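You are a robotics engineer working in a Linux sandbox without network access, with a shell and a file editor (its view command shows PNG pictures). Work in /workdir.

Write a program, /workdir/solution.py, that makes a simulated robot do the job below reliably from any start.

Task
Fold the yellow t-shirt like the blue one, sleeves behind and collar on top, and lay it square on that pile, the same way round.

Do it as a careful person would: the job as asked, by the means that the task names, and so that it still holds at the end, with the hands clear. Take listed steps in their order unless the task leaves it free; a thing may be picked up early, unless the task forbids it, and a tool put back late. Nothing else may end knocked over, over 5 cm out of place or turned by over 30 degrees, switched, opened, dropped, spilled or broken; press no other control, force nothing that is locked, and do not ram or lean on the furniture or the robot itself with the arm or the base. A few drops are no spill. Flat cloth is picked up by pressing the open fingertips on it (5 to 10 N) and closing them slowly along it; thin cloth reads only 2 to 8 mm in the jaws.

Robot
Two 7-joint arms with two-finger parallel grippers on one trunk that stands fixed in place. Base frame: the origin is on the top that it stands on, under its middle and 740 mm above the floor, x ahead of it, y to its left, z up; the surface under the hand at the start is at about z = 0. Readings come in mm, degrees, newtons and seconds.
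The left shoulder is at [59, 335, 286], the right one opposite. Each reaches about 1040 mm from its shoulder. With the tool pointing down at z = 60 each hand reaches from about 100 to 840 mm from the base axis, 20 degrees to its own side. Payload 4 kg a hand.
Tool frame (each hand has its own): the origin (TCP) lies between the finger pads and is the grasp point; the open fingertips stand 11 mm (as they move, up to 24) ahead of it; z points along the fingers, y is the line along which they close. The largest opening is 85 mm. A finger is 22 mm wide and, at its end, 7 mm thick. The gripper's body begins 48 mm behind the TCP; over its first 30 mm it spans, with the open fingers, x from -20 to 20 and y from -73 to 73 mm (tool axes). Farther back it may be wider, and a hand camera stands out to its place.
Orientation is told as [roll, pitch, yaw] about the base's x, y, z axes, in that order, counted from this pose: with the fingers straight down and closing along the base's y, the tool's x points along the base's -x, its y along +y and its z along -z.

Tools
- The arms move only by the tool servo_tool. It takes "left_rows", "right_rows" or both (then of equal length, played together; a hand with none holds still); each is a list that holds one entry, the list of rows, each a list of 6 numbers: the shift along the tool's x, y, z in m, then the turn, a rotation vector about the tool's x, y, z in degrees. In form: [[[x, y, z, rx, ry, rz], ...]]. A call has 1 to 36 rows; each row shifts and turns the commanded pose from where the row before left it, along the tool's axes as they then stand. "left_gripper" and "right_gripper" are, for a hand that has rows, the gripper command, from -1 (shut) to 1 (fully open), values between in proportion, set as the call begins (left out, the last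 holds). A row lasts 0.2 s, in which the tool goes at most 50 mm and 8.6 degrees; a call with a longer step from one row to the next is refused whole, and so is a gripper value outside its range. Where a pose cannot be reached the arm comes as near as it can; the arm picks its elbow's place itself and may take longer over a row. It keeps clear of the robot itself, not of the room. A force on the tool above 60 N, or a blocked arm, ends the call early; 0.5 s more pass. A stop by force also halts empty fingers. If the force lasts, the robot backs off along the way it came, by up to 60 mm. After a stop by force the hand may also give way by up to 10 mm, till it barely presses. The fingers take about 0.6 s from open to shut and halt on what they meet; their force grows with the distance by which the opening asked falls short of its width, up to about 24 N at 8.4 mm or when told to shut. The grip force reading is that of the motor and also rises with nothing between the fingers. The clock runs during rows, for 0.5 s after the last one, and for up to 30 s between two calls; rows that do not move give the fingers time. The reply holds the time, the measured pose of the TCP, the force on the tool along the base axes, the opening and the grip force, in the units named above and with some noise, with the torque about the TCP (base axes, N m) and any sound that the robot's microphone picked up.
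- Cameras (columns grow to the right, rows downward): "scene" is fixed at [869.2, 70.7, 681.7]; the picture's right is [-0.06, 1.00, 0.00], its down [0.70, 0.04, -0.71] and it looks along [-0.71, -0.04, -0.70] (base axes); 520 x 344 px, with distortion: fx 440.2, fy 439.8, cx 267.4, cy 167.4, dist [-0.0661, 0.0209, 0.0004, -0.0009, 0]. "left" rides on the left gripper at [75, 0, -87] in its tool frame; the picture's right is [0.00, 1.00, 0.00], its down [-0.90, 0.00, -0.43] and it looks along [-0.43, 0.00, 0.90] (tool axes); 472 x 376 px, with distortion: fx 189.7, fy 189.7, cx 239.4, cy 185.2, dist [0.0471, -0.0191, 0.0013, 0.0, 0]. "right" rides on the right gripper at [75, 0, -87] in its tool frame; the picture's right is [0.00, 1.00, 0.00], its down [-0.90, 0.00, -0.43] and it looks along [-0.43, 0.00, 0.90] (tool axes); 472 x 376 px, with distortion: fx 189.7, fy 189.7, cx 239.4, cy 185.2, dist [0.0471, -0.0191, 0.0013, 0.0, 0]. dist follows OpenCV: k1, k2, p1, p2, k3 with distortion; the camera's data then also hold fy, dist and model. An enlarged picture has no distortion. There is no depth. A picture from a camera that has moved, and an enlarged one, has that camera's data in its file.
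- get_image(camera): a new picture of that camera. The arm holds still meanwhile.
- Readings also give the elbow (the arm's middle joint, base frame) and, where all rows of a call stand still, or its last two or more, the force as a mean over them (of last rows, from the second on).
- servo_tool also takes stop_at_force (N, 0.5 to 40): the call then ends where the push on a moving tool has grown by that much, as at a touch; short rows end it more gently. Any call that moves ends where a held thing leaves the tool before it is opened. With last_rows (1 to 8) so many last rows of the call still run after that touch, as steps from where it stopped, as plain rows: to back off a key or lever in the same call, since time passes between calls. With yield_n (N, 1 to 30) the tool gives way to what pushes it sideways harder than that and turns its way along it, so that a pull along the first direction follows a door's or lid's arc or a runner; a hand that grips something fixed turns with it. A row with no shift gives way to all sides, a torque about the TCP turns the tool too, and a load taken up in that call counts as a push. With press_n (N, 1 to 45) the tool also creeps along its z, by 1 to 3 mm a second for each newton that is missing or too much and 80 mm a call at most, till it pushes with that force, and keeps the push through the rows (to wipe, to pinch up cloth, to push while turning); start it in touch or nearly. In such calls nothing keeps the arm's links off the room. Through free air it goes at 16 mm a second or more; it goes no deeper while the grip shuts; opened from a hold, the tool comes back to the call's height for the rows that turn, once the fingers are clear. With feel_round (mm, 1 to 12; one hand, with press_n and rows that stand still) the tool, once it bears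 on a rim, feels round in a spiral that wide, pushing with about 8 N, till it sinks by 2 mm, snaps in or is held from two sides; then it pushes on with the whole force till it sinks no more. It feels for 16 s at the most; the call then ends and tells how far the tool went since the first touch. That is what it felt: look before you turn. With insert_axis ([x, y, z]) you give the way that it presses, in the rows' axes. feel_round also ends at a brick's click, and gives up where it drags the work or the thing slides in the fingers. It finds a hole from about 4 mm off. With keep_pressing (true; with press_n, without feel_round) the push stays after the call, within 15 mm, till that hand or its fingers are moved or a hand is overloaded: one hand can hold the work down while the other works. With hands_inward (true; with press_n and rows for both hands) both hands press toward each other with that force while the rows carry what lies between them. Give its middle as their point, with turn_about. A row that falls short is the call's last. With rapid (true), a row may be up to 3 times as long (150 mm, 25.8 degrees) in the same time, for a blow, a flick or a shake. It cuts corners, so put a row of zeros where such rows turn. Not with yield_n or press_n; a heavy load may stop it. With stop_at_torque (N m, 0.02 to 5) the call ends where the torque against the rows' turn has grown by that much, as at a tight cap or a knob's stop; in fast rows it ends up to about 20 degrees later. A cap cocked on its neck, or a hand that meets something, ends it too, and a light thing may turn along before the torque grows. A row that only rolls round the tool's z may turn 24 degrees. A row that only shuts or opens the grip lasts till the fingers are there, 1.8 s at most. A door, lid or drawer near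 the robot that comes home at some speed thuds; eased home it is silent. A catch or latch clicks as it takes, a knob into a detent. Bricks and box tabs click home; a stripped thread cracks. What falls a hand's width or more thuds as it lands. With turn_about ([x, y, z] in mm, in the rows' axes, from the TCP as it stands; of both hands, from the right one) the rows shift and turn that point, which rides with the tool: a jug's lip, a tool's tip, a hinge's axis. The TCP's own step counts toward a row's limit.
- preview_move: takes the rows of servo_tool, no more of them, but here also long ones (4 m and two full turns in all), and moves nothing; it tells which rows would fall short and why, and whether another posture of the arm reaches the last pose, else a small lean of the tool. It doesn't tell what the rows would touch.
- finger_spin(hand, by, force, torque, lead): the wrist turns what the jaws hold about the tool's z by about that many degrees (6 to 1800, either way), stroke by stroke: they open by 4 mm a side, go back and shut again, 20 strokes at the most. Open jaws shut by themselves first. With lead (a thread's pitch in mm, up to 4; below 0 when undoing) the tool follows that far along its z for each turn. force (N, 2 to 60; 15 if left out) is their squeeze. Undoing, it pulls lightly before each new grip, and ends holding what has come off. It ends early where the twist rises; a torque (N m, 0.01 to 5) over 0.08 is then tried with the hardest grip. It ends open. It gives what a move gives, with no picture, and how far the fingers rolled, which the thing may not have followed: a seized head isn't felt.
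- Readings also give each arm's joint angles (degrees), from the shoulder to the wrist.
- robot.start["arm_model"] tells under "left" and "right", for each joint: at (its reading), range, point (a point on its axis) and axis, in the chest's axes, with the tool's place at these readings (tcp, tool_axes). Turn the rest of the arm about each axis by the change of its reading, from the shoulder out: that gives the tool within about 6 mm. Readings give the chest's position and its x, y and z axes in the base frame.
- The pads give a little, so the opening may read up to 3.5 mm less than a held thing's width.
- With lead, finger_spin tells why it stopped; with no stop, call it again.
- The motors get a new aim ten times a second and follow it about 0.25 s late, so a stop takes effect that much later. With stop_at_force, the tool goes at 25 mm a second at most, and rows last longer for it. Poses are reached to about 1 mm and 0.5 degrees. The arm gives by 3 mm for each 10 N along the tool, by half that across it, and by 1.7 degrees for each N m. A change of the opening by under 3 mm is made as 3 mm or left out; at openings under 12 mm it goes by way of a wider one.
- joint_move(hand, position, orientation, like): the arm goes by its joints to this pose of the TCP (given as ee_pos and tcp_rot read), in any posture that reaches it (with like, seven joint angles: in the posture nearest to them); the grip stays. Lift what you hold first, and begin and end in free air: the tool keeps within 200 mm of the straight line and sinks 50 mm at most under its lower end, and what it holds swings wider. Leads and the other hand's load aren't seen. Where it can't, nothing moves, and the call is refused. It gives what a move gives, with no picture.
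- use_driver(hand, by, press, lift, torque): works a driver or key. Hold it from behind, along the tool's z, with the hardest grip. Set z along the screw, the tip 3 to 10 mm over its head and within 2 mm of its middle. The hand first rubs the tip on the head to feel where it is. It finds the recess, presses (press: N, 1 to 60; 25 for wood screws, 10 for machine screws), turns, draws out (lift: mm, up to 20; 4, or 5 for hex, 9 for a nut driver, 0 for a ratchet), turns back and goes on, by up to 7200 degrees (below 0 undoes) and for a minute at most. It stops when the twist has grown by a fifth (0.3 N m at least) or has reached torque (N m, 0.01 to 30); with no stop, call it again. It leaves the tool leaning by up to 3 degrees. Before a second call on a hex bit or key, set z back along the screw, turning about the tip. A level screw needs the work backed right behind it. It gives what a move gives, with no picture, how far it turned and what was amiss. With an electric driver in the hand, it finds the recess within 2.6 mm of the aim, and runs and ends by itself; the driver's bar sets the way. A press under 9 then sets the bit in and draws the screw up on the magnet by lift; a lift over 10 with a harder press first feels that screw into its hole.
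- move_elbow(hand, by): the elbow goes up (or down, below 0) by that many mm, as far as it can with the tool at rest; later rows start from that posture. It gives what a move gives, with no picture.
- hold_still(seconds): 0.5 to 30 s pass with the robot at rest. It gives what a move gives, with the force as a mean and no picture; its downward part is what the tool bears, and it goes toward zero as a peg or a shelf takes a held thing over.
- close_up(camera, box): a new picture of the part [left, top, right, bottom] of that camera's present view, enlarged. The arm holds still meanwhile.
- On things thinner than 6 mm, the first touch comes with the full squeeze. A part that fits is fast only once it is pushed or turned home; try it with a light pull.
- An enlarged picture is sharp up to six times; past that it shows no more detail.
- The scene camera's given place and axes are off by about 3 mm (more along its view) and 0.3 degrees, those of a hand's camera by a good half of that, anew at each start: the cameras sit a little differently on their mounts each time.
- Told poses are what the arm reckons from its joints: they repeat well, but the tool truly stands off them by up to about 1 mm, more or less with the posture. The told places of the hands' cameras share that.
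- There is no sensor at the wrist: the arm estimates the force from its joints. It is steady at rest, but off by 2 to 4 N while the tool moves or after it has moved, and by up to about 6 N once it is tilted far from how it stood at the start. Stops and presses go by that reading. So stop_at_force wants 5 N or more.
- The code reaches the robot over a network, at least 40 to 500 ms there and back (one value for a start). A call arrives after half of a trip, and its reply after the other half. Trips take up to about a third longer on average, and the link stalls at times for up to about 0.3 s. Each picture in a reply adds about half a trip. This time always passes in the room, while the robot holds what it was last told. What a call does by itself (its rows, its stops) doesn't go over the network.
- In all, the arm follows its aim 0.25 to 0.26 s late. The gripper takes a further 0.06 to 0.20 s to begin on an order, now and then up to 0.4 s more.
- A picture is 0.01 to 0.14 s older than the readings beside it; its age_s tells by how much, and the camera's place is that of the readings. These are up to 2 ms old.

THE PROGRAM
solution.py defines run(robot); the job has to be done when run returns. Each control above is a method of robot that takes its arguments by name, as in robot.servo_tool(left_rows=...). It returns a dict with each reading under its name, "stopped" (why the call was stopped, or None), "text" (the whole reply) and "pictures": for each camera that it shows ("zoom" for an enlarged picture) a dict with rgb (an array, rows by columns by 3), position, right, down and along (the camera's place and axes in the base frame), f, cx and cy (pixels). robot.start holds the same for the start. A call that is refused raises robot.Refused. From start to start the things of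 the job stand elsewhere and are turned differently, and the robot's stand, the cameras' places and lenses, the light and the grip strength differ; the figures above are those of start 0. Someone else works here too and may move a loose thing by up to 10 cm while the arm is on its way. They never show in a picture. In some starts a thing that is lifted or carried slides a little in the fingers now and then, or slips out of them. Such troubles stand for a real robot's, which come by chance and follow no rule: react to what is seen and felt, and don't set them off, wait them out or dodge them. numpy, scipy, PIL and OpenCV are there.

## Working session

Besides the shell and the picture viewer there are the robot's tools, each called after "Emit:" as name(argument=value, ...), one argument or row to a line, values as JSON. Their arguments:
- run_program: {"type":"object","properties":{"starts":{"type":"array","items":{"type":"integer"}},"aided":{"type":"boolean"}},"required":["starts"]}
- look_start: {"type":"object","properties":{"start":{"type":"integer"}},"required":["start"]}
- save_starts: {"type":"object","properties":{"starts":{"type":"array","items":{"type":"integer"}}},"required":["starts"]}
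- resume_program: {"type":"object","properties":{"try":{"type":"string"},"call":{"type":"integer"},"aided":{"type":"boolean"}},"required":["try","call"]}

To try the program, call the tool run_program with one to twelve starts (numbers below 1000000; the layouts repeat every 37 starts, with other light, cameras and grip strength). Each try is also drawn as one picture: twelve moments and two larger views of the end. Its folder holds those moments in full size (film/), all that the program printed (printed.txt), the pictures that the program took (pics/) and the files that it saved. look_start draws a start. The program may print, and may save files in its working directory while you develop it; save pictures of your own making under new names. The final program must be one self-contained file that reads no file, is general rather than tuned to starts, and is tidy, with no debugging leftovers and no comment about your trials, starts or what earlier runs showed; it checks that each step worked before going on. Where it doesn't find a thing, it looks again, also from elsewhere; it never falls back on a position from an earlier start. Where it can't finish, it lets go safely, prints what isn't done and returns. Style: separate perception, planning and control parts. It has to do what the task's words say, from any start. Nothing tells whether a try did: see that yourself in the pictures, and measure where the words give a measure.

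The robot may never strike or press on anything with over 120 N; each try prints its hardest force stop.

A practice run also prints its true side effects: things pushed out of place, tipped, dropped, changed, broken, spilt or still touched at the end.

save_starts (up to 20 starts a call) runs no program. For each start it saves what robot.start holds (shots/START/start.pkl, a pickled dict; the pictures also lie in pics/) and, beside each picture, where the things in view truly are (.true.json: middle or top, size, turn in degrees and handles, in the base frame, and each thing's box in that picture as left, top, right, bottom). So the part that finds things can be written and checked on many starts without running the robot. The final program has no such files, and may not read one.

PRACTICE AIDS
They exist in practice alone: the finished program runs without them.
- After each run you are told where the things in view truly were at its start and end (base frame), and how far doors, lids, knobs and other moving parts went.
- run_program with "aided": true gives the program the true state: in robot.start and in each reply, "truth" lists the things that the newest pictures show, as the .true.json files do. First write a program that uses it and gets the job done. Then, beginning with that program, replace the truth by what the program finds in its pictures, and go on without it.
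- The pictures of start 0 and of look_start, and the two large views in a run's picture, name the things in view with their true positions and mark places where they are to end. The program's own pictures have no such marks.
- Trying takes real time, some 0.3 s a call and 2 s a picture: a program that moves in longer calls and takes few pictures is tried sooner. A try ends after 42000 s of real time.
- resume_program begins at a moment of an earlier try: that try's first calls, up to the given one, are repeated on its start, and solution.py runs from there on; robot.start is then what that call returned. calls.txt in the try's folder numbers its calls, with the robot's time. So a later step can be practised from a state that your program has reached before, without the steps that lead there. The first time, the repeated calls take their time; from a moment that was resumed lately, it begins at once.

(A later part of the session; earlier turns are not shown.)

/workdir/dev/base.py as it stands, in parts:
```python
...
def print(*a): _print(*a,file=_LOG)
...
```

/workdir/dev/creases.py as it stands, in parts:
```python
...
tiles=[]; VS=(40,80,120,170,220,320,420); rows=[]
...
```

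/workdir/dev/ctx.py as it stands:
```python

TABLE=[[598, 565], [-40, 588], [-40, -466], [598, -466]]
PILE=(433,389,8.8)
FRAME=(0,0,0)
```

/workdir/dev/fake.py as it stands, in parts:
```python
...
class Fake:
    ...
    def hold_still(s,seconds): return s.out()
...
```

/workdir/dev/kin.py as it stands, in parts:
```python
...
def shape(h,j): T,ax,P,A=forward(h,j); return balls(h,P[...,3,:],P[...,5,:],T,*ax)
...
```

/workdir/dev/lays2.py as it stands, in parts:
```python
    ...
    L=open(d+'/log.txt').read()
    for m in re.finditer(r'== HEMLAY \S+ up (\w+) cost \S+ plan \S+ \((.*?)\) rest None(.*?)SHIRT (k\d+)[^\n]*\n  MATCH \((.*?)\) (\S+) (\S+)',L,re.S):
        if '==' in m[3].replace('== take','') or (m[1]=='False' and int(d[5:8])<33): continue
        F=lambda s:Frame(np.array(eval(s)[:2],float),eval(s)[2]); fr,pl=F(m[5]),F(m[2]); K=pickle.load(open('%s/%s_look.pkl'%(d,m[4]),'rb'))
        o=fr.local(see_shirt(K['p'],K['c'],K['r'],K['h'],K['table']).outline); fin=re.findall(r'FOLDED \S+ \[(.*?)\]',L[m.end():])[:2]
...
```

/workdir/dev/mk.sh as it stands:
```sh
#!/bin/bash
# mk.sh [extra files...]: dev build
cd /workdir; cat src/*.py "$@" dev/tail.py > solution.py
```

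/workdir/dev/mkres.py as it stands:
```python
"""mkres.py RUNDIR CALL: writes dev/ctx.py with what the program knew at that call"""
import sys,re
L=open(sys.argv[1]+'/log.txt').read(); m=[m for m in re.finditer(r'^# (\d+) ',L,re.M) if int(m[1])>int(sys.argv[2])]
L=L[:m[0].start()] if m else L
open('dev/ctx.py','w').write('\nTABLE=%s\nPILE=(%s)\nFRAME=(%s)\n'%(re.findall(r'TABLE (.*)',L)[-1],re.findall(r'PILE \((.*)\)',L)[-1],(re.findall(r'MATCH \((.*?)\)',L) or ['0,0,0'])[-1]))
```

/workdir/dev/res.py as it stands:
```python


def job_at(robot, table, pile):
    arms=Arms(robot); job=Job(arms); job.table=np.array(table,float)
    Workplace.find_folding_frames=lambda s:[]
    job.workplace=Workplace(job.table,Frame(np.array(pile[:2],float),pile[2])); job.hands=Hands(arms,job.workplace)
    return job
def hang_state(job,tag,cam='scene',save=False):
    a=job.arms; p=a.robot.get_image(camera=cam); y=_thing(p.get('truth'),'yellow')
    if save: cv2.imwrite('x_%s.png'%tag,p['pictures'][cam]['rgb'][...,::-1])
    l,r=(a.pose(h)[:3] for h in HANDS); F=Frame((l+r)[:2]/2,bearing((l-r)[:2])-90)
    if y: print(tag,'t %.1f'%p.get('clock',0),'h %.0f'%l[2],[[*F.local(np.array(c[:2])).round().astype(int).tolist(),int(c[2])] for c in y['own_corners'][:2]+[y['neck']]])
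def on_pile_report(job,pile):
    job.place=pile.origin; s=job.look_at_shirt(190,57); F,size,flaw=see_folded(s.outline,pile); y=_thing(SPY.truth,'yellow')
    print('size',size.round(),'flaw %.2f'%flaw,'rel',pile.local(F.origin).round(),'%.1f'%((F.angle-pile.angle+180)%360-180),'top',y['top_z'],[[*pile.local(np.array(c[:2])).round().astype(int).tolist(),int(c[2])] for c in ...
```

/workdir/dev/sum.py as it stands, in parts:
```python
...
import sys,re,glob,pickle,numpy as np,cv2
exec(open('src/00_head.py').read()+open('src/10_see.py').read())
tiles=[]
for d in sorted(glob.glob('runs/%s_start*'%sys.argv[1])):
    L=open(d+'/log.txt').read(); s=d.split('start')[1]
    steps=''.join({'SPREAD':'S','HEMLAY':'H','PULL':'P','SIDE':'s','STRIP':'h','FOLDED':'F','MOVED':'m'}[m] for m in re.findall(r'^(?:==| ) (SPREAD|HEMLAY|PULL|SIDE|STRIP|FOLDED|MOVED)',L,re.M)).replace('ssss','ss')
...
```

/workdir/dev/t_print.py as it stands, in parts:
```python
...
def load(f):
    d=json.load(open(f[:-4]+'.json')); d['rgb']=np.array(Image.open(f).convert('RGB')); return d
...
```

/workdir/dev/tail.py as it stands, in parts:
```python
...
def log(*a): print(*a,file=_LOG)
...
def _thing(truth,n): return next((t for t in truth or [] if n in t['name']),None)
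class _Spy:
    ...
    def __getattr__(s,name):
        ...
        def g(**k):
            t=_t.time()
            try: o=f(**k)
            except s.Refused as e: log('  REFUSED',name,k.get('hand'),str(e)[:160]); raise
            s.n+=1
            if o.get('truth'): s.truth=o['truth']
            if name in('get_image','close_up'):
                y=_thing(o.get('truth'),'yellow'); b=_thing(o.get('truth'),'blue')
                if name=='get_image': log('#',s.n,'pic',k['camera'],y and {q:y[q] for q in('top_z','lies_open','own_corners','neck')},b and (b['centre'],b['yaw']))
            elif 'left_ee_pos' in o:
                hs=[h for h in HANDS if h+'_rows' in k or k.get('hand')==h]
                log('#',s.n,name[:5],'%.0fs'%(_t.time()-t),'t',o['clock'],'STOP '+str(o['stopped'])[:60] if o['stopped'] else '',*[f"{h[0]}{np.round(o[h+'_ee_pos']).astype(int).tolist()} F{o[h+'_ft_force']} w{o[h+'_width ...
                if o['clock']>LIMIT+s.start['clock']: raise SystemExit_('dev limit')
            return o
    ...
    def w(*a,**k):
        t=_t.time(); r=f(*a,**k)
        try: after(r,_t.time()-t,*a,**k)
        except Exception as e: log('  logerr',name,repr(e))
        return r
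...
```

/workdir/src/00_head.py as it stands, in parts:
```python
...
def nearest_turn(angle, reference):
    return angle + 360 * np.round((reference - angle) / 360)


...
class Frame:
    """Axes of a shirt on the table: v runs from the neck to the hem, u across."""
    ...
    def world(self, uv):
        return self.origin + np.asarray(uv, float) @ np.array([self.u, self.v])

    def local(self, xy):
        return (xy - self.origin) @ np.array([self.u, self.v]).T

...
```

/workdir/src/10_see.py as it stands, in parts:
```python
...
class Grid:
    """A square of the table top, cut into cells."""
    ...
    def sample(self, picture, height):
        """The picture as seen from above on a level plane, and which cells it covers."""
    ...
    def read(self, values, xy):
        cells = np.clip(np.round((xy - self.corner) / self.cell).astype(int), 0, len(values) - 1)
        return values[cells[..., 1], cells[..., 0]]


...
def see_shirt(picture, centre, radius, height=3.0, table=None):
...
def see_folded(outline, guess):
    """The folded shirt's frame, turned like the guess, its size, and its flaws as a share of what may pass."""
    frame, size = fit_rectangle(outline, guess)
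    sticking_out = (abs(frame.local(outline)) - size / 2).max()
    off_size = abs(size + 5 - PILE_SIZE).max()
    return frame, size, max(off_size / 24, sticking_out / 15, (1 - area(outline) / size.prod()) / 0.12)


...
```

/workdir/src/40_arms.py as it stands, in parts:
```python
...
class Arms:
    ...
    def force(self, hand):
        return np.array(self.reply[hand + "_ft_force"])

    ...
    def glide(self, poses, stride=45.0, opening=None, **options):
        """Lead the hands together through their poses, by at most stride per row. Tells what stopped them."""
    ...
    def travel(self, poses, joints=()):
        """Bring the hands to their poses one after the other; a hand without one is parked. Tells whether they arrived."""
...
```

```bash
cd /workdir && cat > dev/hems.py <<'EOF'
"""hems.py RUNS: hem corners (truth) before and after the carry"""
import sys,re,glob,pickle,numpy as np,cv2
exec(open('src/00_head.py').read()+open('src/10_see.py').read())
rows=[]
for d in sorted(sum((glob.glob('runs/%s_start*'%a) for a in sys.argv[1:]),[])):
    L=open(d+'/log.txt').read(); F=list(re.finditer(r'SHIRT (k\d+)[^\n]*\n  FOLDED \((.*?)\) \[(.*?)\]',L))
    K=[pickle.load(open('%s/%s_look.pkl'%(d,m[1]),'rb')) for m in F]
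    for i in range(1,len(F)):
        if K[i]['h']<40 or not K[i]['truth']: continue
        out=[]
        for m,k in zip(F[i-1:i+1],K[i-1:i+1]):
            a=[float(x) for x in m[2].split(',')]; fr=Frame(np.array(a[:2]),a[2])
            y=[t for t in k['truth'] if 'yellow' in t['name']][0]; c=fr.local(np.array(y['own_corners'])[:,:2]); c[:,0]*=1 if k['h']<40 else -1
            o=see_shirt(k['p'],k['c'],k['r'],k['h'],k['table']).outline; _,size,_=see_folded(o,fr)
            out.append((fr.angle,c,size,(abs(fr.local(o))-size/2).max(),np.ptp(fr.local(o),axis=0)))
        S=L[F[i-1].end():F[i].start()]; T=re.findall(r'servo \S+ t (\S+) .*? w(\S+) g(\d+) .*? w(\S+) g(\d+)',S); T=[t for t in T if float(t[1])<20][-2:]
        C=re.findall(r'CARRY (.*)',S)
        mv=(out[1][1]-out[0][1])[:2,0]*(1,-1)
        rows.append((mv.max(),'%s turn %4.0f t %.1f w %s/%s>%s/%s g %s/%s hem u %s>%s v %s>%s w %.0f>%.0f out %.0f box %s %s'%(d[5:8]+d[-5:],nearest_turn(out[1][0]-out[0][0]-180,0),float(T[1][0])-float(T[0][0]),T[0][1],T[0][3],T[1][1],T[1][3],T[1][2],T[1][4],*[o[1][:2,0].round().astype(int) for o in out],*[o[1][:2,1].round().astype(int) for o in out],out[0][2][0],out[1][2][0],out[1][3],out[1][4].round().astype(int),C[-1].replace(' ','') if C else '')))
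for m,r in sorted(rows): print('%3.0f'%m,r)
EOF
python3 dev/hems.py 033 034 035 036 | sed 's/\[ */[/g; s/  */ /g'
```

```text
 7 033t2184 turn -1 t 7.2 w 8.3/7.9>7.9/7.6 g 18/29 hem u [18 -33]>[15 -40] v [-87 -92]>[-73 -81] w 176>178 out 7 box [189 227] 
 8 035t2268 turn -96 t 1.0 w 6.4/6.8>6.4/6.8 g 40/34 hem u [13 -41]>[21 -34] v [-91 -74]>[-58 -70] w 185>178 out 7 box [188 227] [[-35,-45],[-34,-38]]
 8 035t2270 turn 9 t 6.9 w 8.0/8.8>7.6/8.0 g 15/16 hem u [12 -48]>[20 -53] v [-96 -92]>[-86 -82] w 189>194 out 6 box [202 229] [[0,-19],[-1,-44]]
 11 033t2205 turn 32 t 1.2 w 8.2/7.1>8.2/7.5 g 9/27 hem u [9 -32]>[19 -44] v [-92 -93]>[-87 -81] w 176>177 out 8 box [189 228] 
 12 035t2272 turn 5 t 6.8 w 8.8/7.2>8.0/6.8 g 10/31 hem u [20 -50]>[26 -61] v [-86 -70]>[-83 -61] w 177>192 out 6 box [204 236] [[0,-8],[0,-45]]
 13 035t2259 turn 14 t 8.4 w 6.9/8.4>6.4/7.6 g 19/24 hem u [-1 -47]>[13 -32] v [-75 -79]>[-76 -83] w 181>183 out 6 box [194 230] [[0,-45],[0,-45]]
 15 036t2311 turn 15 t 7.9 w 7.3/6.8>7.3/6.4 g 30/39 hem u [8 -35]>[23 -37] v [-93 -79]>[-82 -81] w 172>180 out 7 box [191 232] [[0,-37],[0,-40]]
 16 036t2312 turn 7 t 7.8 w 7.1/7.1>6.8/6.8 g 18/33 hem u [12 -20]>[23 -36] v [-76 -88]>[-66 -73] w 182>181 out 5 box [188 235] [[0,-35],[0,-44]]
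 17 034t2225 turn -29 t 7.4 w 9.1/8.3>8.3/7.5 g 18/20 hem u [16 -33]>[33 -22] v [-85 -99]>[-67 -66] w 182>184 out 3 box [189 226] 
 18 035t2269 turn 56 t 7.2 w 7.2/8.4>6.8/8.0 g 23/30 hem u [6 -23]>[24 -40] v [-70 -86]>[-55 -67] w 173>183 out 5 box [191 233] [[0,-5],[0,-31]]
 19 034t2241 turn 22 t 6.9 w 7.2/7.5>6.9/7.5 g 27/30 hem u [7 -46]>[26 -34] v [-95 -69]>[-76 -79] w 174>182 out 7 box [191 234] 
 19 033t2198 turn 6 t 7.0 w 6.7/7.6>6.7/6.7 g 40/20 hem u [41 -46]>[60 -49] v [-79 -91]>[-64 -66] w 184>185 out 10 box [198 240] 
 20 033t2216 turn 104 t 1.2 w 8.0/8.0>8.0/8.0 g 7/23 hem u [16 -26]>[31 -46] v [-76 -76]>[-76 -67] w 184>184 out 5 box [192 234] 
 21 034t2234 turn -14 t 6.2 w 8.4/8.0>8.0/7.1 g 17/32 hem u [31 -30]>[13 -50] v [-89 -88]>[-92 -84] w 176>175 out 6 box [185 219] 
 21 033t2219 turn -78 t 7.7 w 8.8/8.0>8.0/7.2 g 23/27 hem u [-1 -39]>[20 -17] v [-89 -78]>[-86 -83] w 179>182 out 5 box [190 220] 
 21 034t2223 turn 74 t 1.2 w 6.7/7.0>6.7/7.0 g 21/18 hem u [22 -27]>[44 -33] v [-84 -80]>[-73 -66] w 184>192 out 7 box [203 234] 
 22 036t2304 turn 16 t 6.8 w 6.9/7.2>6.9/6.9 g 21/30 hem u [22 -26]>[43 -49] v [-99 -96]>[-71 -67] w 177>183 out 5 box [191 228] [[0,-10],[0,-43]]
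 26 036t2313 turn -73 t 7.6 w 7.7/8.4>6.7/7.7 g 23/14 hem u [6 -14]>[32 -29] v [-107 -92]>[-72 -83] w 177>174 out 5 box [182 226] [[0,-21],[0,-45]]
 26 033t2202 turn -62 t 7.7 w 7.8/5.9>6.3/5.2 g 26/41 hem u [10 -46]>[36 -45] v [-100 -85]>[-82 -70] w 184>186 out 5 box [193 235] 
 26 036t2314 turn 12 t 7.1 w 7.6/8.2>7.3/7.9 g 22/25 hem u [9 -22]>[35 -35] v [-87 -96]>[-76 -75] w 179>179 out 5 box [187 230] [[0,-31],[0,-33]]
 26 034t2220 turn -21 t 7.2 w 6.7/8.3>6.4/8.0 g 30/16 hem u [9 -45]>[35 -35] v [-97 -73]>[-75 -67] w 188>185 out 6 box [197 229] 
 27 034t2239 turn -74 t 7.5 w 7.1/7.6>6.9/7.1 g 27/9 hem u [16 -5]>[29 -33] v [-97 -91]>[-86 -78] w 172>174 out 11 box [190 232] 
 27 035t2271 turn -16 t 6.1 w 8.4/7.9>7.9/7.9 g 20/15 hem u [8 -24]>[35 -25] v [-78 -74]>[-73 -73] w 172>164 out 6 box [175 225] [[0,-20],[11,25]]
 29 036t2319 turn -78 t 8.0 w 8.0/7.6>7.2/7.2 g 28/25 hem u [1 -64]>[29 -94] v [-84 -74]>[-75 -42] w 171>176 out 23 box [204 240] [[0,-20],[2,13]]
 30 034t2233 turn 14 t 7.3 w 7.6/6.8>7.2/6.4 g 20/28 hem u [12 -9]>[42 -27] v [-81 -89]>[-64 -75] w 188>193 out 5 box [200 235] 
 30 033t2214 turn -8 t 7.0 w 7.2/8.4>6.8/8.0 g 17/9 hem u [8 -14]>[38 -44] v [-84 -89]>[-75 -73] w 174>180 out 9 box [192 232] 
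 30 034t2252 turn 28 t 7.0 w 7.5/7.5>7.2/7.2 g 16/28 hem u [-2 -34]>[29 -60] v [-62 -87]>[-59 -67] w 186>197 out 3 box [203 231] 
 30 033t2190 turn 16 t 7.2 w 7.3/6.3>7.3/5.9 g 36/41 hem u [-15 -44]>[15 -62] v [-77 -76]>[-81 -61] w 183>182 out 10 box [198 234] 
 33 033t2200 turn 80 t 0.9 w 7.9/7.9>7.9/7.9 g 30/27 hem u [7 -28]>[39 -33] v [-82 -90]>[-63 -76] w 178>182 out 7 box [192 232] 
 33 033t2196 turn 40 t 6.6 w 8.4/6.8>8.0/6.4 g 33/22 hem u [-18 -13]>[15 -44] v [-51 -76]>[-60 -48] w 188>188 out 4 box [193 246] 
 34 033t2207 turn 122 t 0.8 w 6.6/6.6>6.6/6.6 g 24/25 hem u [-1 -16]>[30 -50] v [-79 -74]>[-68 -59] w 190>189 out 4 box [195 237] 
 36 036t2297 turn 75 t 1.2 w 6.7/6.7>6.7/6.7 g 25/24 hem u [-13 -38]>[23 -41] v [-70 -70]>[-71 -76] w 177>177 out 6 box [189 231] [[-34,-45],[-35,-44]]
 36 034t2231 turn -96 t 1.4 w 6.7/6.7>6.7/7.0 g 20/14 hem u [23 -48]>[59 -37] v [-87 -52]>[-63 -63] w 179>185 out 11 box [199 234] 
 37 035t2279 turn -89 t 0.7 w 7.3/6.8>7.3/6.8 g 21/18 hem u [10 -41]>[47 -48] v [-83 -66]>[-70 -62] w 179>189 out 13 box [210 239] [[0,-44],[0,-38]]
 37 036t2300 turn 102 t 1.2 w 7.2/7.2>7.2/7.2 g 15/33 hem u [-4 -20]>[33 -35] v [-70 -92]>[-64 -72] w 186>185 out 8 box [198 235] [[0,-45],[0,-25]]
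 37 035t2276 turn -60 t 7.5 w 7.1/8.5>6.9/7.1 g 16/11 hem u [21 -12]>[34 -49] v [-83 -101]>[-62 -80] w 180>177 out 5 box [185 232] [[0,-21],[0,-45]]
 41 036t2303 turn 101 t 1.3 w 6.4/5.2>6.4/4.8 g 24/33 hem u [21 -47]>[62 -74] v [-88 -65]>[-71 -52] w 181>185 out 5 box [195 242] [[0,-37],[0,-28]]
 41 035t2258 turn -9 t 7.3 w 7.5/7.5>7.5/7.2 g 22/28 hem u [14 -27]>[55 -44] v [-86 -83]>[-69 -70] w 186>191 out 6 box [203 228] [[0,-4],[0,-45]]
 44 034t2236 turn -121 t 8.1 w 8.2/7.1>7.1/6.8 g 14/30 hem u [25 -16]>[34 -60] v [-92 -87]>[-72 -68] w 181>193 out 6 box [204 231] 
 46 033t2215 turn 29 t 6.9 w 8.0/8.0>7.1/6.7 g 10/21 hem u [29 -24]>[35 -70] v [-82 -89]>[-72 -62] w 195>209 out 5 box [216 235] 
 46 034t2232 turn 55 t 7.1 w 6.7/8.1>6.4/7.3 g 36/27 hem u [5 -18]>[52 -40] v [-77 -93]>[-78 -71] w 181>189 out 15 box [207 235] 
 50 035t2291 turn 90 t 1.2 w 6.2/5.9>6.2/5.9 g 18/30 hem u [8 -37]>[58 -57] v [-52 -90]>[-63 -60] w 183>190 out 12 box [207 245] [[0,-45],[0,-41]]
 50 036t2302 turn 88 t 1.0 w 7.0/5.1>7.0/5.1 g 14/35 hem u [22 -13]>[72 -37] v [-63 -79]>[-68 -55] w 180>192 out 6 box [203 235] [[0,-44],[0,-41]]
 56 035t2289 turn 35 t 7.2 w 7.1/7.1>6.9/6.9 g 35/28 hem u [15 -37]>[72 -66] v [-67 -63]>[-55 -27] w 187>194 out 5 box [201 250] [[0,-2],[0,-43]]
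117 035t2285 turn 96 t 1.6 w 7.2/3.2>7.2/3.2 g 18/34 hem u [-4 -20]>[114 -46] v [-66 -78]>[-44 -56] w 181>212 out 16 box [231 237] [[0,-45],[0,-35]]
```

```bash
cd /workdir && python3 - <<'EOF'
import glob,pickle,numpy as np,cv2
T=[]
for d in sorted(glob.glob('runs/03[3-6]_start*')):
    ks=[pickle.load(open(k,'rb')) for k in sorted(glob.glob(d+'/k*_look.pkl'))]
    on=[k for k in ks if k['h']>40 and k['truth']]
    if on:
        y=[t for t in on[-1]['truth'] if 'yellow' in t['name']][0]; T.append((y['top_z'],d[5:8]+d[-5:]))
print(sorted(T)); print(y); print([t for t in on[-1]['truth'] if 'yellow' not in t['name']])
ims=[cv2.imread('runs/036_start%d/film.png'%s) for s in (2304,)]
print(ims[0].shape)
EOF
```

```text
[(72.0, '034t2241'), (73.0, '033t2216'), (74.0, '033t2215'), (74.0, '035t2258'), (74.0, '036t2312'), (75.0, '034t2223'), (75.0, '034t2236'), (75.0, '036t2314'), (76.0, '033t2200'), (76.0, '033t2207'), (76.0, '034t2252'), (76.0, '035t2272'), (76.0, '035t2276'), (76.0, '036t2302'), (76.0, '036t2303'), (76.0, '036t2313'), (77.0, '034t2234'), (77.0, '035t2269'), (77.0, '035t2270'), (77.0, '035t2291'), (77.0, '036t2304'), (77.0, '036t2311'), (78.0, '033t2196'), (78.0, '033t2202'), (78.0, '033t2205'), (78.0, '034t2220'), (78.0, '034t2225'), (78.0, '034t2232'), (78.0, '034t2233'), (78.0, '035t2279'), (78.0, '036t2300'), (79.0, '033t2214'), (79.0, '034t2231'), (79.0, '035t2259'), (79.0, '035t2289'), (80.0, '033t2219'), (80.0, '034t2239'), (81.0, '033t2190'), (81.0, '035t2285'), (81.0, '036t2297'), (81.0, '036t2319'), (82.0, '033t2184'), (82.0, '033t2198'), (87.0, '035t2271'), (88.0, '035t2268')]
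{'name': 'yellow t-shirt', 'centre': [414.0, 454.0, 57.0], 'corners': [[354.0, 317.0, 37.0], [531.0, 412.0, 66.0], [481.0, 559.0, 70.0], [270.0, 471.0, 44.0]], 'top_z': 81.0, 'own_corners': [[355.0, 389.0, 46.0], [333.0, 514.0, 51.0], [357.0, 441.0, 46.0], [340.0, 424.0, 52.0]], 'lies_open': 0.29, 'neck': [297.0, 407.0, 42.0]}
[{'name': 'folded blue t-shirt', 'centre': [404.0, 447.0, 31.0], 'size': [189.0, 229.0, 21.0], 'yaw': 110.0, 'tilt': 0, 'foot_top_z': [21.0, 42.0]}, {'name': 'folded red t-shirt', 'centre': [391.0, 449.0, 10.0], 'size': [189.0, 229.0, 21.0], 'yaw': 108.0, 'tilt': 0, 'foot_top_z': [-2.0, 22.0]}]
(1000, 1280, 3)
```

View /workdir/runs/036_start2304/film.png

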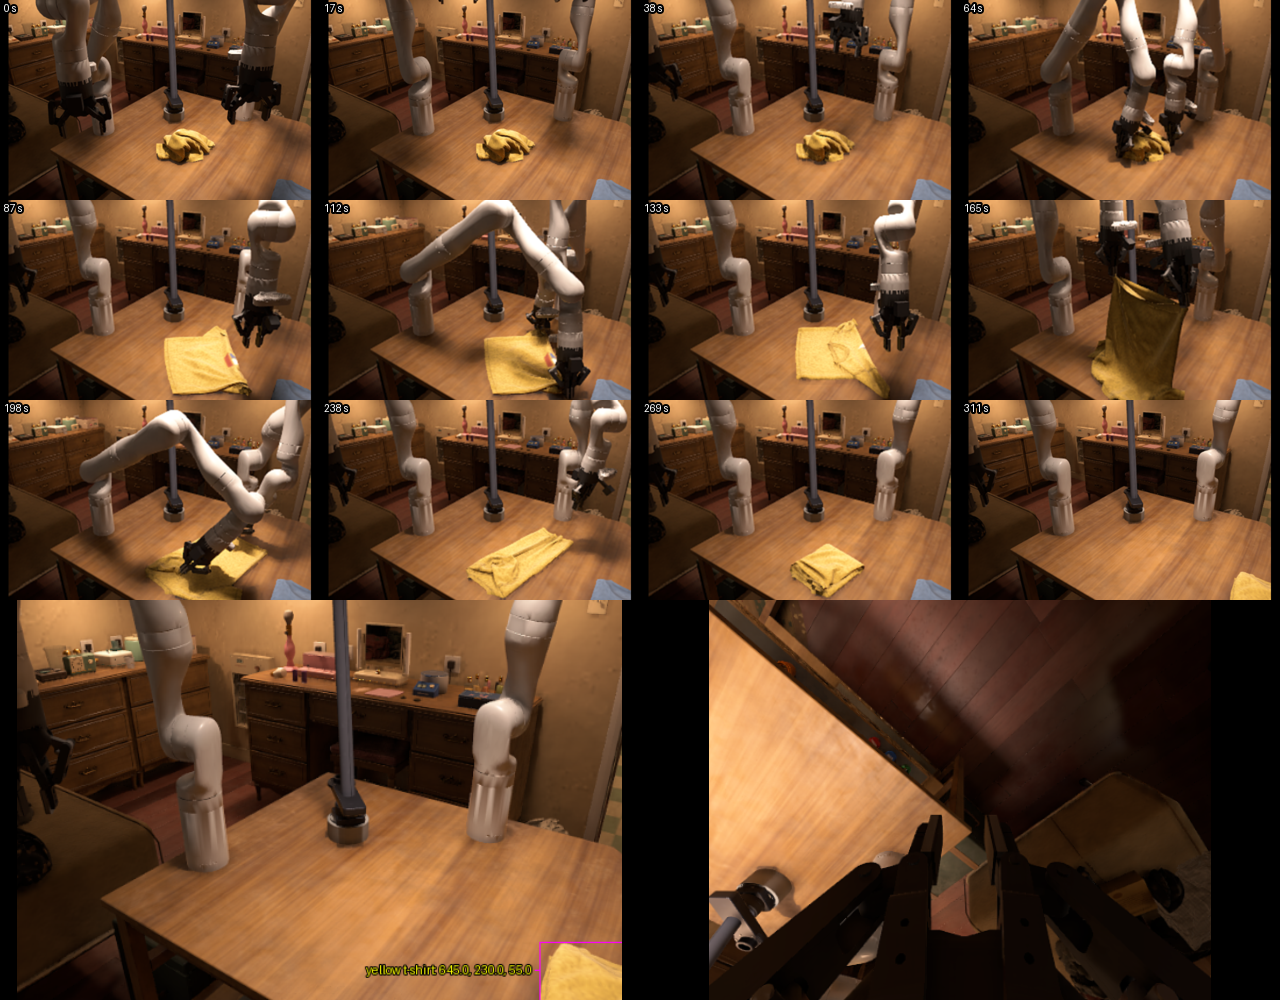

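```bash
cd /workdir && tail -12 runs/035_start2268/log.txt | cut -c1-200; tail -8 runs/036_start2297/log.txt | cut -c1-200; python3 - <<'EOF'
import glob,pickle,numpy as np,cv2
ims=[]
for d in ('035_start2268','035_start2271','036_start2297','036_start2312','033_start2184','034_start2241'):
    ks=[pickle.load(open(k,'rb')) for k in sorted(glob.glob('runs/'+d+'/k*_look.pkl'))]
    k=[k for k in ks if k['h']>40][-1]; im=k['p']['rgb']; im=np.clip(im*(225/np.percentile(im,98)),0,255).astype('u1'); ims.append(cv2.resize(im[...,::-1],(472,376)))
cv2.imwrite('tmp/a.png',np.vstack([np.hstack(ims[:3]),np.hstack(ims[3:])]))
EOF
```

```text
# 103 servo 14s t 273.8  l[199, 83, 28] F[1.0, 0.2, 11.0] w48.4 g2 r[338, 94, 30] F[0.8, 0.6, 7.1] w48.8 g1
# 104 servo 41s t 275.4  l[199, 84, 31] F[0.7, 1.1, 10.3] w6.8 g40 r[338, 95, 33] F[-0.5, 0.2, 6.9] w7.2 g37
# 105 servo 241s t 283.6  l[358, 492, 117] F[-1.1, -2.7, 3.2] w6.4 g40 r[348, 339, 118] F[0.9, 3.7, -1.4] w6.8 g35
# 106 servo 28s t 284.6  l[382, 490, 73] F[-1.5, -3.1, 4.7] w6.4 g40 r[372, 336, 76] F[-0.1, 3.5, 0.6] w6.8 g34
# 107 servo 26s t 287.3  l[414, 497, 248] F[-0.3, -2.0, 2.8] w28.4 g0 r[403, 326, 247] F[1.1, 2.8, 0.0] w27.6 g0
# 108 joint 6s t 295.5  l[217, 398, 393] F[1.2, 0.0, 1.3] w28.4 g0
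# 109 joint 7s t 305.4  r[380, -520, 324] F[2.8, 1.2, -0.4] w27.6 g0
# 110 pic left {'top_z': 88.0, 'lies_open': 0.27, 'own_corners': [[217.0, 398.0, 45.0], [207.0, 453.0, 55.0], [234.0, 415.0, 61.0], [225.0, 415.0, 63.0]], 'neck': [181.0, 430.0, 43.0]} ([276.0, 425.0,
  SHIRT k08 (37663, True, 738, 0)
  FOLDED (276,417,358.1) [178. 222.] flaw 0.47 rel [-5.8 -2.4]
# 112 joint 2s t 308.0  l[381, 520, 324] F[-0.7, -1.5, 0.8] w28.4 g0
END real 1545 s
# 109 servo 50s t 319.3  l[469, 349, 252] F[-0.1, -0.8, 0.9] w28.0 g0 r[407, 205, 250] F[0.8, 0.0, -0.5] w28.0 g0
# 110 joint 3s t 323.1  l[249, 333, 392] F[-1.1, -0.8, 0.0] w28.0 g0
# 111 joint 4s t 327.8  r[381, -521, 324] F[0.0, 0.7, 0.6] w28.0 g0
# 112 pic left {'top_z': 81.0, 'lies_open': 0.28, 'own_corners': [[245.0, 330.0, 48.0], [266.0, 391.0, 48.0], [276.0, 357.0, 72.0], [265.0, 347.0, 69.0]], 'neck': [217.0, 364.0, 47.0]} ([313.0, 337.0,
  SHIRT k08 (38492, True, 711, 0)
  FOLDED (319,323,336.2) [177. 226.] flaw 0.44 rel [-8.9  6.2]
# 114 joint 2s t 331.2  l[380, 520, 324] F[-0.8, -0.5, -0.1] w28.0 g0
END real 2551 s
```

View /workdir/tmp/a.png

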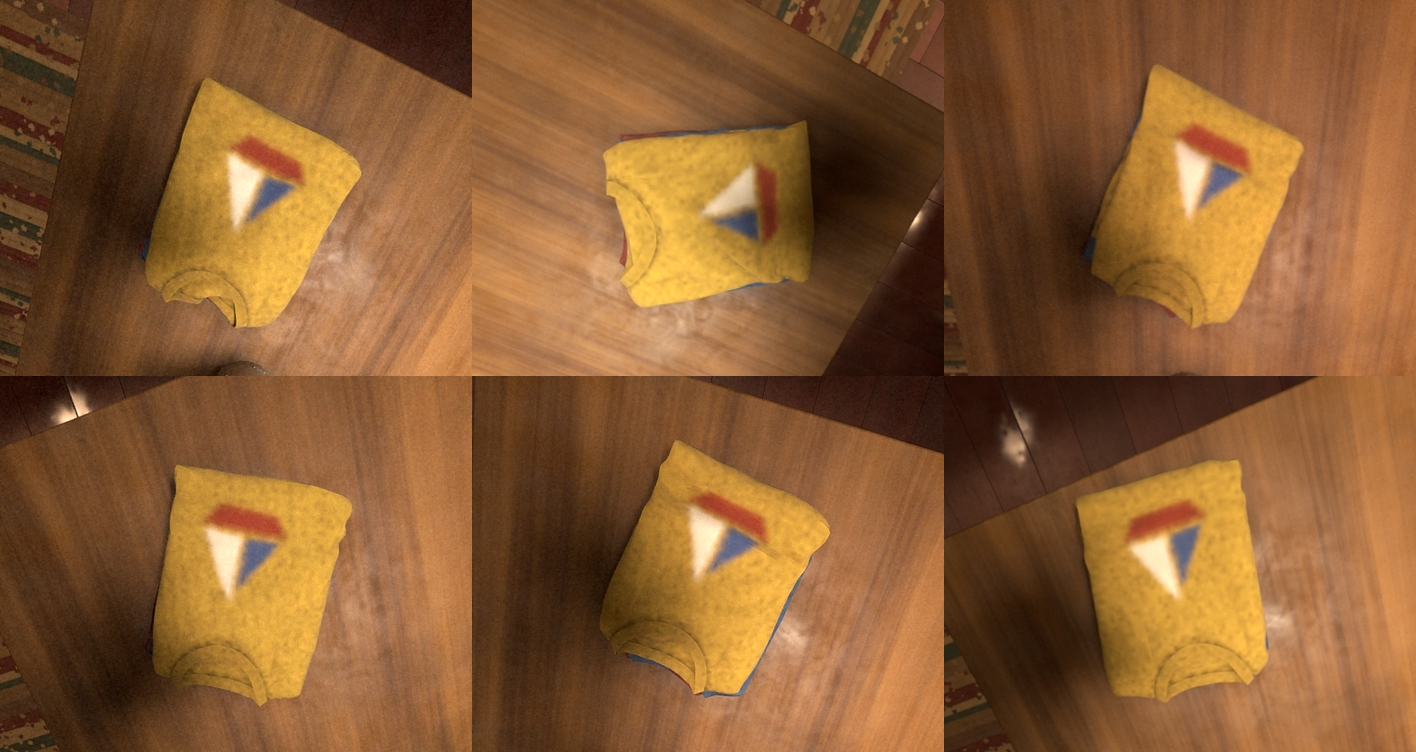

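```bash
cd /workdir && python3 dev/mkres.py runs/035_start2268 111 && cat > dev/x5.py <<'EOF'
def run(robot):
    job=job_at(robot,TABLE,PILE); arms=job.arms; pile=job.workplace.pile
    def top(tag):
        y=_thing(robot.get_image(camera='left').get('truth'),'yellow'); print(tag,y and (y['top_z'],[c[2] for c in y['own_corners']]))
    for v in (-50,0,50,90):
        p=np.array([*pile.world((0,v)),130,0,0,0]); 
        if v==-50: arms.travel({'left':p})
        p[3]=pile.angle if abs(nearest_turn(pile.angle,0))<90 else pile.angle-180; p[3]=nearest_turn(p[3],0)
        arms.glide({'left':[p]},50,60)
        z=[]
        for h in (85,75,65,58,52,47):
            arms.glide({'left':[p*(1,1,0,1,1,1)+(0,0,h,0,0,0)]},20); z.append((h,arms.force('left')[2]))
            if z[-1][1]>12: break
        robot.hold_still(seconds=1.0)
        arms.glide({'left':[p+(0,0,60,0,0,0)]},50); top(str(z))
    on_pile_report(job,pile)
EOF
dev/mk.sh dev/res.py dev/ctx.py dev/x5.py
```

```text
(no output)
```

Emit:
resume_program(
  try="runs/035_start2268",
  call=111,
  aided=true,
)

```text
start 2268: the program ran to its end; ended at 345 s after 53 calls; force stops 0; side effects: none; picture: runs/039_start2268/film.png
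truly, at the start (base frame, mm): yellow t-shirt middle [315.0, 33.0, 31.0], its own corners (two of the hem, then the upper outer ends) [[347.0, 36.0, 2.0], [321.0, 50.0, 1.0], [267.0, 128.0, 1.0], [312.0, -71.0, 2.0]], the middle of its top edge [268.0, 11.0, 2.0], 21% lying open; folded blue t-shirt middle [276.0, 425.0, 31.0], turned 86.0 degrees
truly, at the end (base frame, mm): yellow t-shirt middle [424.0, 60.0, 31.0], its own corners (two of the hem, then the upper outer ends) [[475.0, 31.0, 5.0], [427.0, 134.0, 2.0], [355.0, 31.0, 1.0], [404.0, 94.0, 7.0]], the middle of its top edge [425.0, 47.0, 2.0], 18% lying open
[(85, np.float64(2.5)), (75, np.float64(2.5)), (65, np.float64(2.6)), (58, np.float64(2.6)), (52, np.float64(2.5)), (47, np.float64(2.5))] (93.0, [5.0, 2.0, 1.0, 7.0])
[(85, np.float64(1.9)), (75, np.float64(2.1)), (65, np.float64(2.4)), (58, np.float64(2.6)), (52, np.float64(2.2)), (47, np.float64(1.9))] (93.0, [5.0, 2.0, 1.0, 7.0])
[(85, np.float64(1.8)), (75, np.float64(1.8)), (65, np.float64(0.8)), (58, np.float64(1.7)), (52, np.float64(2.4)), (47, np.float64(2.5))] (93.0, [5.0, 2.0, 1.0, 7.0])
[(85, np.float64(2.9)), (75, np.float64(3.0)), (65, np.float64(2.9)), (58, np.float64(1.9)), (52, np.float64(1.5)), (47, np.float64(2.1))] (93.0, [5.0, 2.0, 1.0, 7.0])
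size [132. 162.] flaw 2.58 rel [-354.  168.] 11.6 top 93.0 [[-380, 219, 5], [-280, 165, 2], [-367, 168, 2]]
```

```bash
cd /workdir && cat dev/t_plan.py; ls dev; ls shots | head -50 | tr '\n' ' '; ls -d runs/0*_start* | awk -F start '{l=$2%37; if(l==4||l==35) print $0, l}'
```

```text
import sys,pickle,time
exec(''.join(open('src/'+f).read() for f in('00_head.py','10_see.py','20_arm.py','30_moves.py','35_choose.py')))
LL=pickle.load(open('tmp/layouts.pkl','rb')); tiles=[]
for n in map(int,sys.argv[1:]):
    L=LL[n]; t=time.time(); W=Workplace(L['table'],Frame(*L['pile'])); R=W.folding_frames; T=[time.time()-t]
    im=np.zeros((260,200,3),'u1'); c=lambda q:np.round((np.asarray(q)-(-100,-650))/5).astype(int)
    cv2.fillPoly(im,[c(L['table'])],(60,60,60)); cv2.fillPoly(im,[c(W.pile.world(PILE_CORNERS))],(200,100,0))
    for f,r in FEET: cv2.circle(im,tuple(c(f).tolist()),r//5,(255,255,255),-1)
    cv2.fillPoly(im,[c(L['outline'])],(0,120,120))
    tips=tip_pairs(L['outline'])[0]; t=time.time(); S=W.choose_spread(tips,180); T.append(time.time()-t); F=R[0][0]
    box=np.array([(-158,0),(158,0),(158,280),(-158,280)]); msg='%d F %.1f %s %d'%(n,F,R[0][1].origin.round(),R[0][1].angle)
    for name,col in (('S',(0,0,255)),('T',(0,255,0))):
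        if not S.move: msg+=' | %s none'%name; break
        cv2.polylines(im,[c(S.frame.world(box))],True,col,1)
        D=W.choose_flat_lay(S.frame.world(mirrored([(150,10)])),S.frame.v,False)
        msg+=' | %s %.1f/%.1f %d D %.1f/%.1f'%(name,S.cost,S.plan.cost,S.frame.angle,D.cost,D.plan.cost if D.plan else -1)
        if name=='S': t=time.time(); S=W.choose_spread(S.frame.world([(-205,250),(205,250)]),360); T.append(time.time()-t)
    cv2.polylines(im,[c(R[0][1].world(PATTERN))],True,(0,255,255),1)
    print(msg,np.round(T).astype(int),flush=True)
    cv2.putText(im,str(n),(2,14),0,.5,(255,255,255)); tiles.append(im)
while len(tiles)%9: tiles.append(tiles[0]*0)
cv2.imwrite('tmp/m%s.jpg'%sys.argv[1],np.vstack([np.hstack(tiles[i:i+9]) for i in range(0,len(tiles),9)]))
base.py
carries.py
corners.py
creases.py
ctx.py
e1.py
e2.py
e3.py
e4.py
e5.py
ed.py
f1.py
fake.py
fin.py
g1.py
g2.py
hems.py
k1.py
kin.py
l340.py
l400.py
l650.py
last.sh
lays.py
lays2.py
lg.sh
lg2.sh
lint.py
looks.py
mk.sh
mklay.py
mkres.py
mont.py
pinches.py
probe.py
res.py
s1.py
shakes.py
sum.py
sv.py
t_fit.py
t_hover.py
t_look.py
t_pairs.py
t_plan.py
t_print.py
t_see.py
t_table.py
t_table2.py
tail.py
views.py
warp.py
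why.py
x1.py
x2.py
x3.py
x4.py
x5.py
xm.py
0 1 10 11 111 12 13 14 148 15 16 17 18 185 19 2 20 21 22 222 23 24 25 259 26 27 28 29 296 3 30 31 32 33 333 34 35 36 37 370 4 407 5 6 7 74 8 9 runs/010_start485 4
runs/012_start516 35
runs/016_start1114 4
runs/016_start1145 35
```

```bash
cd /workdir && export OMP_NUM_THREADS=1; python3 dev/t_plan.py 4 35 14 31; python3 - <<'EOF'
import pickle,numpy as np,cv2,json,glob
LL=pickle.load(open('tmp/layouts.pkl','rb'))
for n in (4,35): print(n,LL[n]['table'].round().tolist(),LL[n]['pile'])
a=cv2.imread('tmp/m4.jpg')[:,:800]; a=cv2.resize(a,None,fx=2,fy=2)
s=[cv2.imread(glob.glob('shots/%d/pics/*scene.png'%n)[0]) for n in (4,35,111)]
s=np.hstack(s); s=np.pad(s,((0,0),(0,1600-s.shape[1]),(0,0)))
cv2.imwrite('tmp/a.png',np.vstack([a,s]))
EOF
```

```text
4 F 79.7 [ 355. -129.] 120 | S 7.1/3.2 305 D 2.6/1.0 | T 5.7/1.8 30 D 3.2/1.8 [11 12 15]
35 F 65.0 [449. 407.] 225 | S 57.5/6.8 315 D 73.5/8.9 | T 46.8/1.7 315 D 73.5/8.9 [ 5  5 10]
14 F 5.7 [ 381. -205.] 110 | S 1.1/1.8 275 D 0.3/1.1 | T 0.6/1.1 275 D 0.3/1.1 [11  1  1]
31 F 8.3 [ 437. -347.] 135 | S 1.6/0.3 20 D 1.6/2.5 | T 1.9/1.0 60 D 1.7/2.6 [3 2 3]
4 [[617.0, 20.0], [36.0, 600.0], [-40.0, 600.0], [-40.0, -600.0], [-25.0, -600.0]] (array([-119.,  492.]), 56.0)
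35 [[703.0, 72.0], [244.0, 600.0], [-40.0, 600.0], [-40.0, -600.0], [31.0, -600.0]] (array([384.,  24.]), -66.0)
```

View /workdir/tmp/a.png

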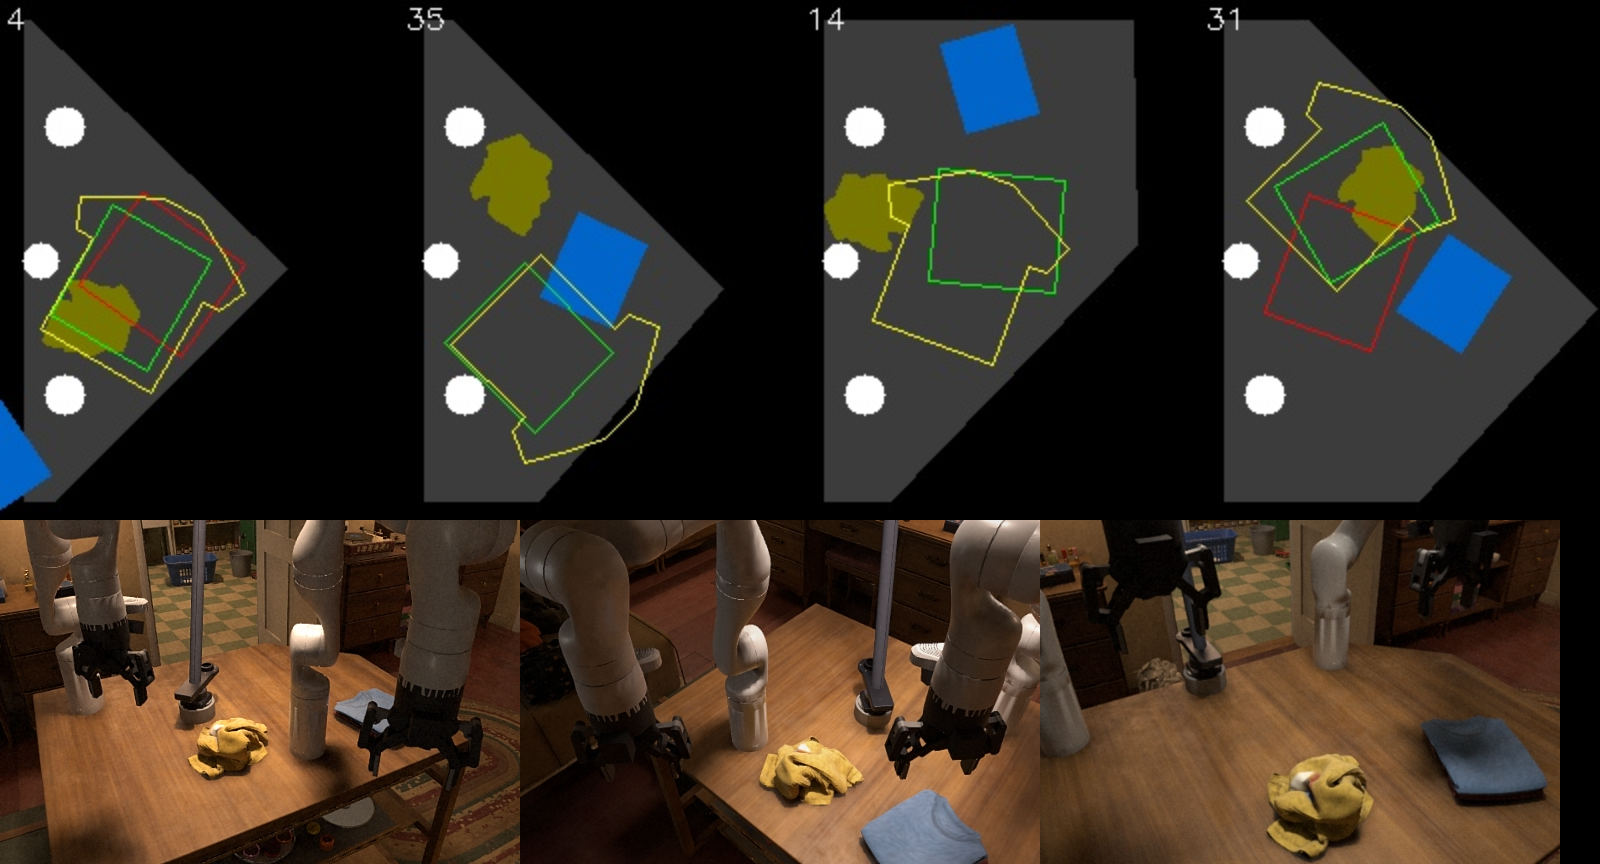

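```bash
cd /workdir && cat > dev/folds.py <<'EOF'
"""folds.py RUNDIR...: looks from the flat shirt to the pile, in the shirt's frame"""
import sys,re,glob,pickle,numpy as np,cv2
exec(open('src/00_head.py').read()+open('src/10_see.py').read())
rows=[]
for d in sys.argv[1:]:
    L=open(d+'/log.txt').read(); ms=list(re.finditer(r'SHIRT (k\d+)[^\n]*\n  (MATCH|FOLDED) \((.*?)\)',L)); f=next((i for i,m in enumerate(ms) if m[2]=='FOLDED'),len(ms)); tiles=[]
    for m in ms[max(f-3,0):f+2]:
        a=[float(x) for x in m[3].split(',')]; fr=Frame(np.array(a[:2]),a[2]); K=pickle.load(open('%s/%s_look.pkl'%(d,m[1]),'rb'))
        w=250 if m[2]=='MATCH' else 140; v0=-20 if m[2]=='MATCH' else -240
        g=Grid((0,0),1,1); uu,vv=np.meshgrid(np.arange(-w,w,1.5),np.arange(v0,v0+490,1.5)); g.points=fr.world(np.stack([uu,vv],-1)); rgb,_=g.sample(K['p'],K['h'])
        im=np.ascontiguousarray(np.clip(rgb*215/np.percentile(rgb,98),0,255).astype('u1')[...,::-1]); cv2.putText(im,d[-4:]+' '+m[1],(2,14),0,.5,(255,255,255))
        y=[t for t in K['truth'] or [] if 'yellow' in t['name']]
        for i,p in enumerate(y[0]['own_corners'] if y else []): cv2.circle(im,tuple(np.round((fr.local(np.array(p[:2]))-(-w,v0))/1.5).astype(int).tolist()),3,[(0,0,255),(0,160,0)][i//2],-1)
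        tiles.append(im)
    rows.append(np.hstack(tiles))
W=max(r.shape[1] for r in rows)
cv2.imwrite('tmp/a.png',np.vstack([np.pad(r,((0,0),(0,W-r.shape[1]),(0,0))) for r in rows]))
EOF
python3 dev/folds.py runs/036_start2319 runs/035_start2285 runs/035_start2289; cat dev/creases.py | head -20
```

```text
"""creases.py RUNS: pinch points and the strip's half widths measured from the neck's middle"""
import sys,re,glob,pickle,numpy as np,cv2
exec(open('src/00_head.py').read()+open('src/10_see.py').read())
tiles=[]; VS=(40,80,120,170,220,320,420); rows=[]
for d in sorted(sum((glob.glob('runs/%s_start*'%a) for a in sys.argv[1:]),[])):
    L=open(d+'/log.txt').read().splitlines(); pin=[]; looks=[]
    for l in L:
        m=re.match(r'  SHIRT (k\d+)',l)
        if m: k=m[1]
        m=re.match(r'  MATCH \(([^)]*)\)',l)
        if m: a=[float(x) for x in m[1].split(',')]; fr=Frame(np.array(a[:2]),a[2])
        if l.startswith('  SIDE'): last=eval(l[7:]); lk=(k,fr); kind='s'
        if l.startswith('== SPREAD') or l.startswith('== HEM'): kind=''; pin=[]; looks=[]
        if l.startswith('== take') and kind=='s':
            if not looks or looks[-1][0]!=lk[0]: pin.append(last); looks.append(lk)
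        if l.startswith('  STRIP'): looks.append((k,fr)); break
    else: continue
    pin=pin[-2:]; looks=looks[-3:]
    O=[]; ims=[]
    for k,fr in looks:
```

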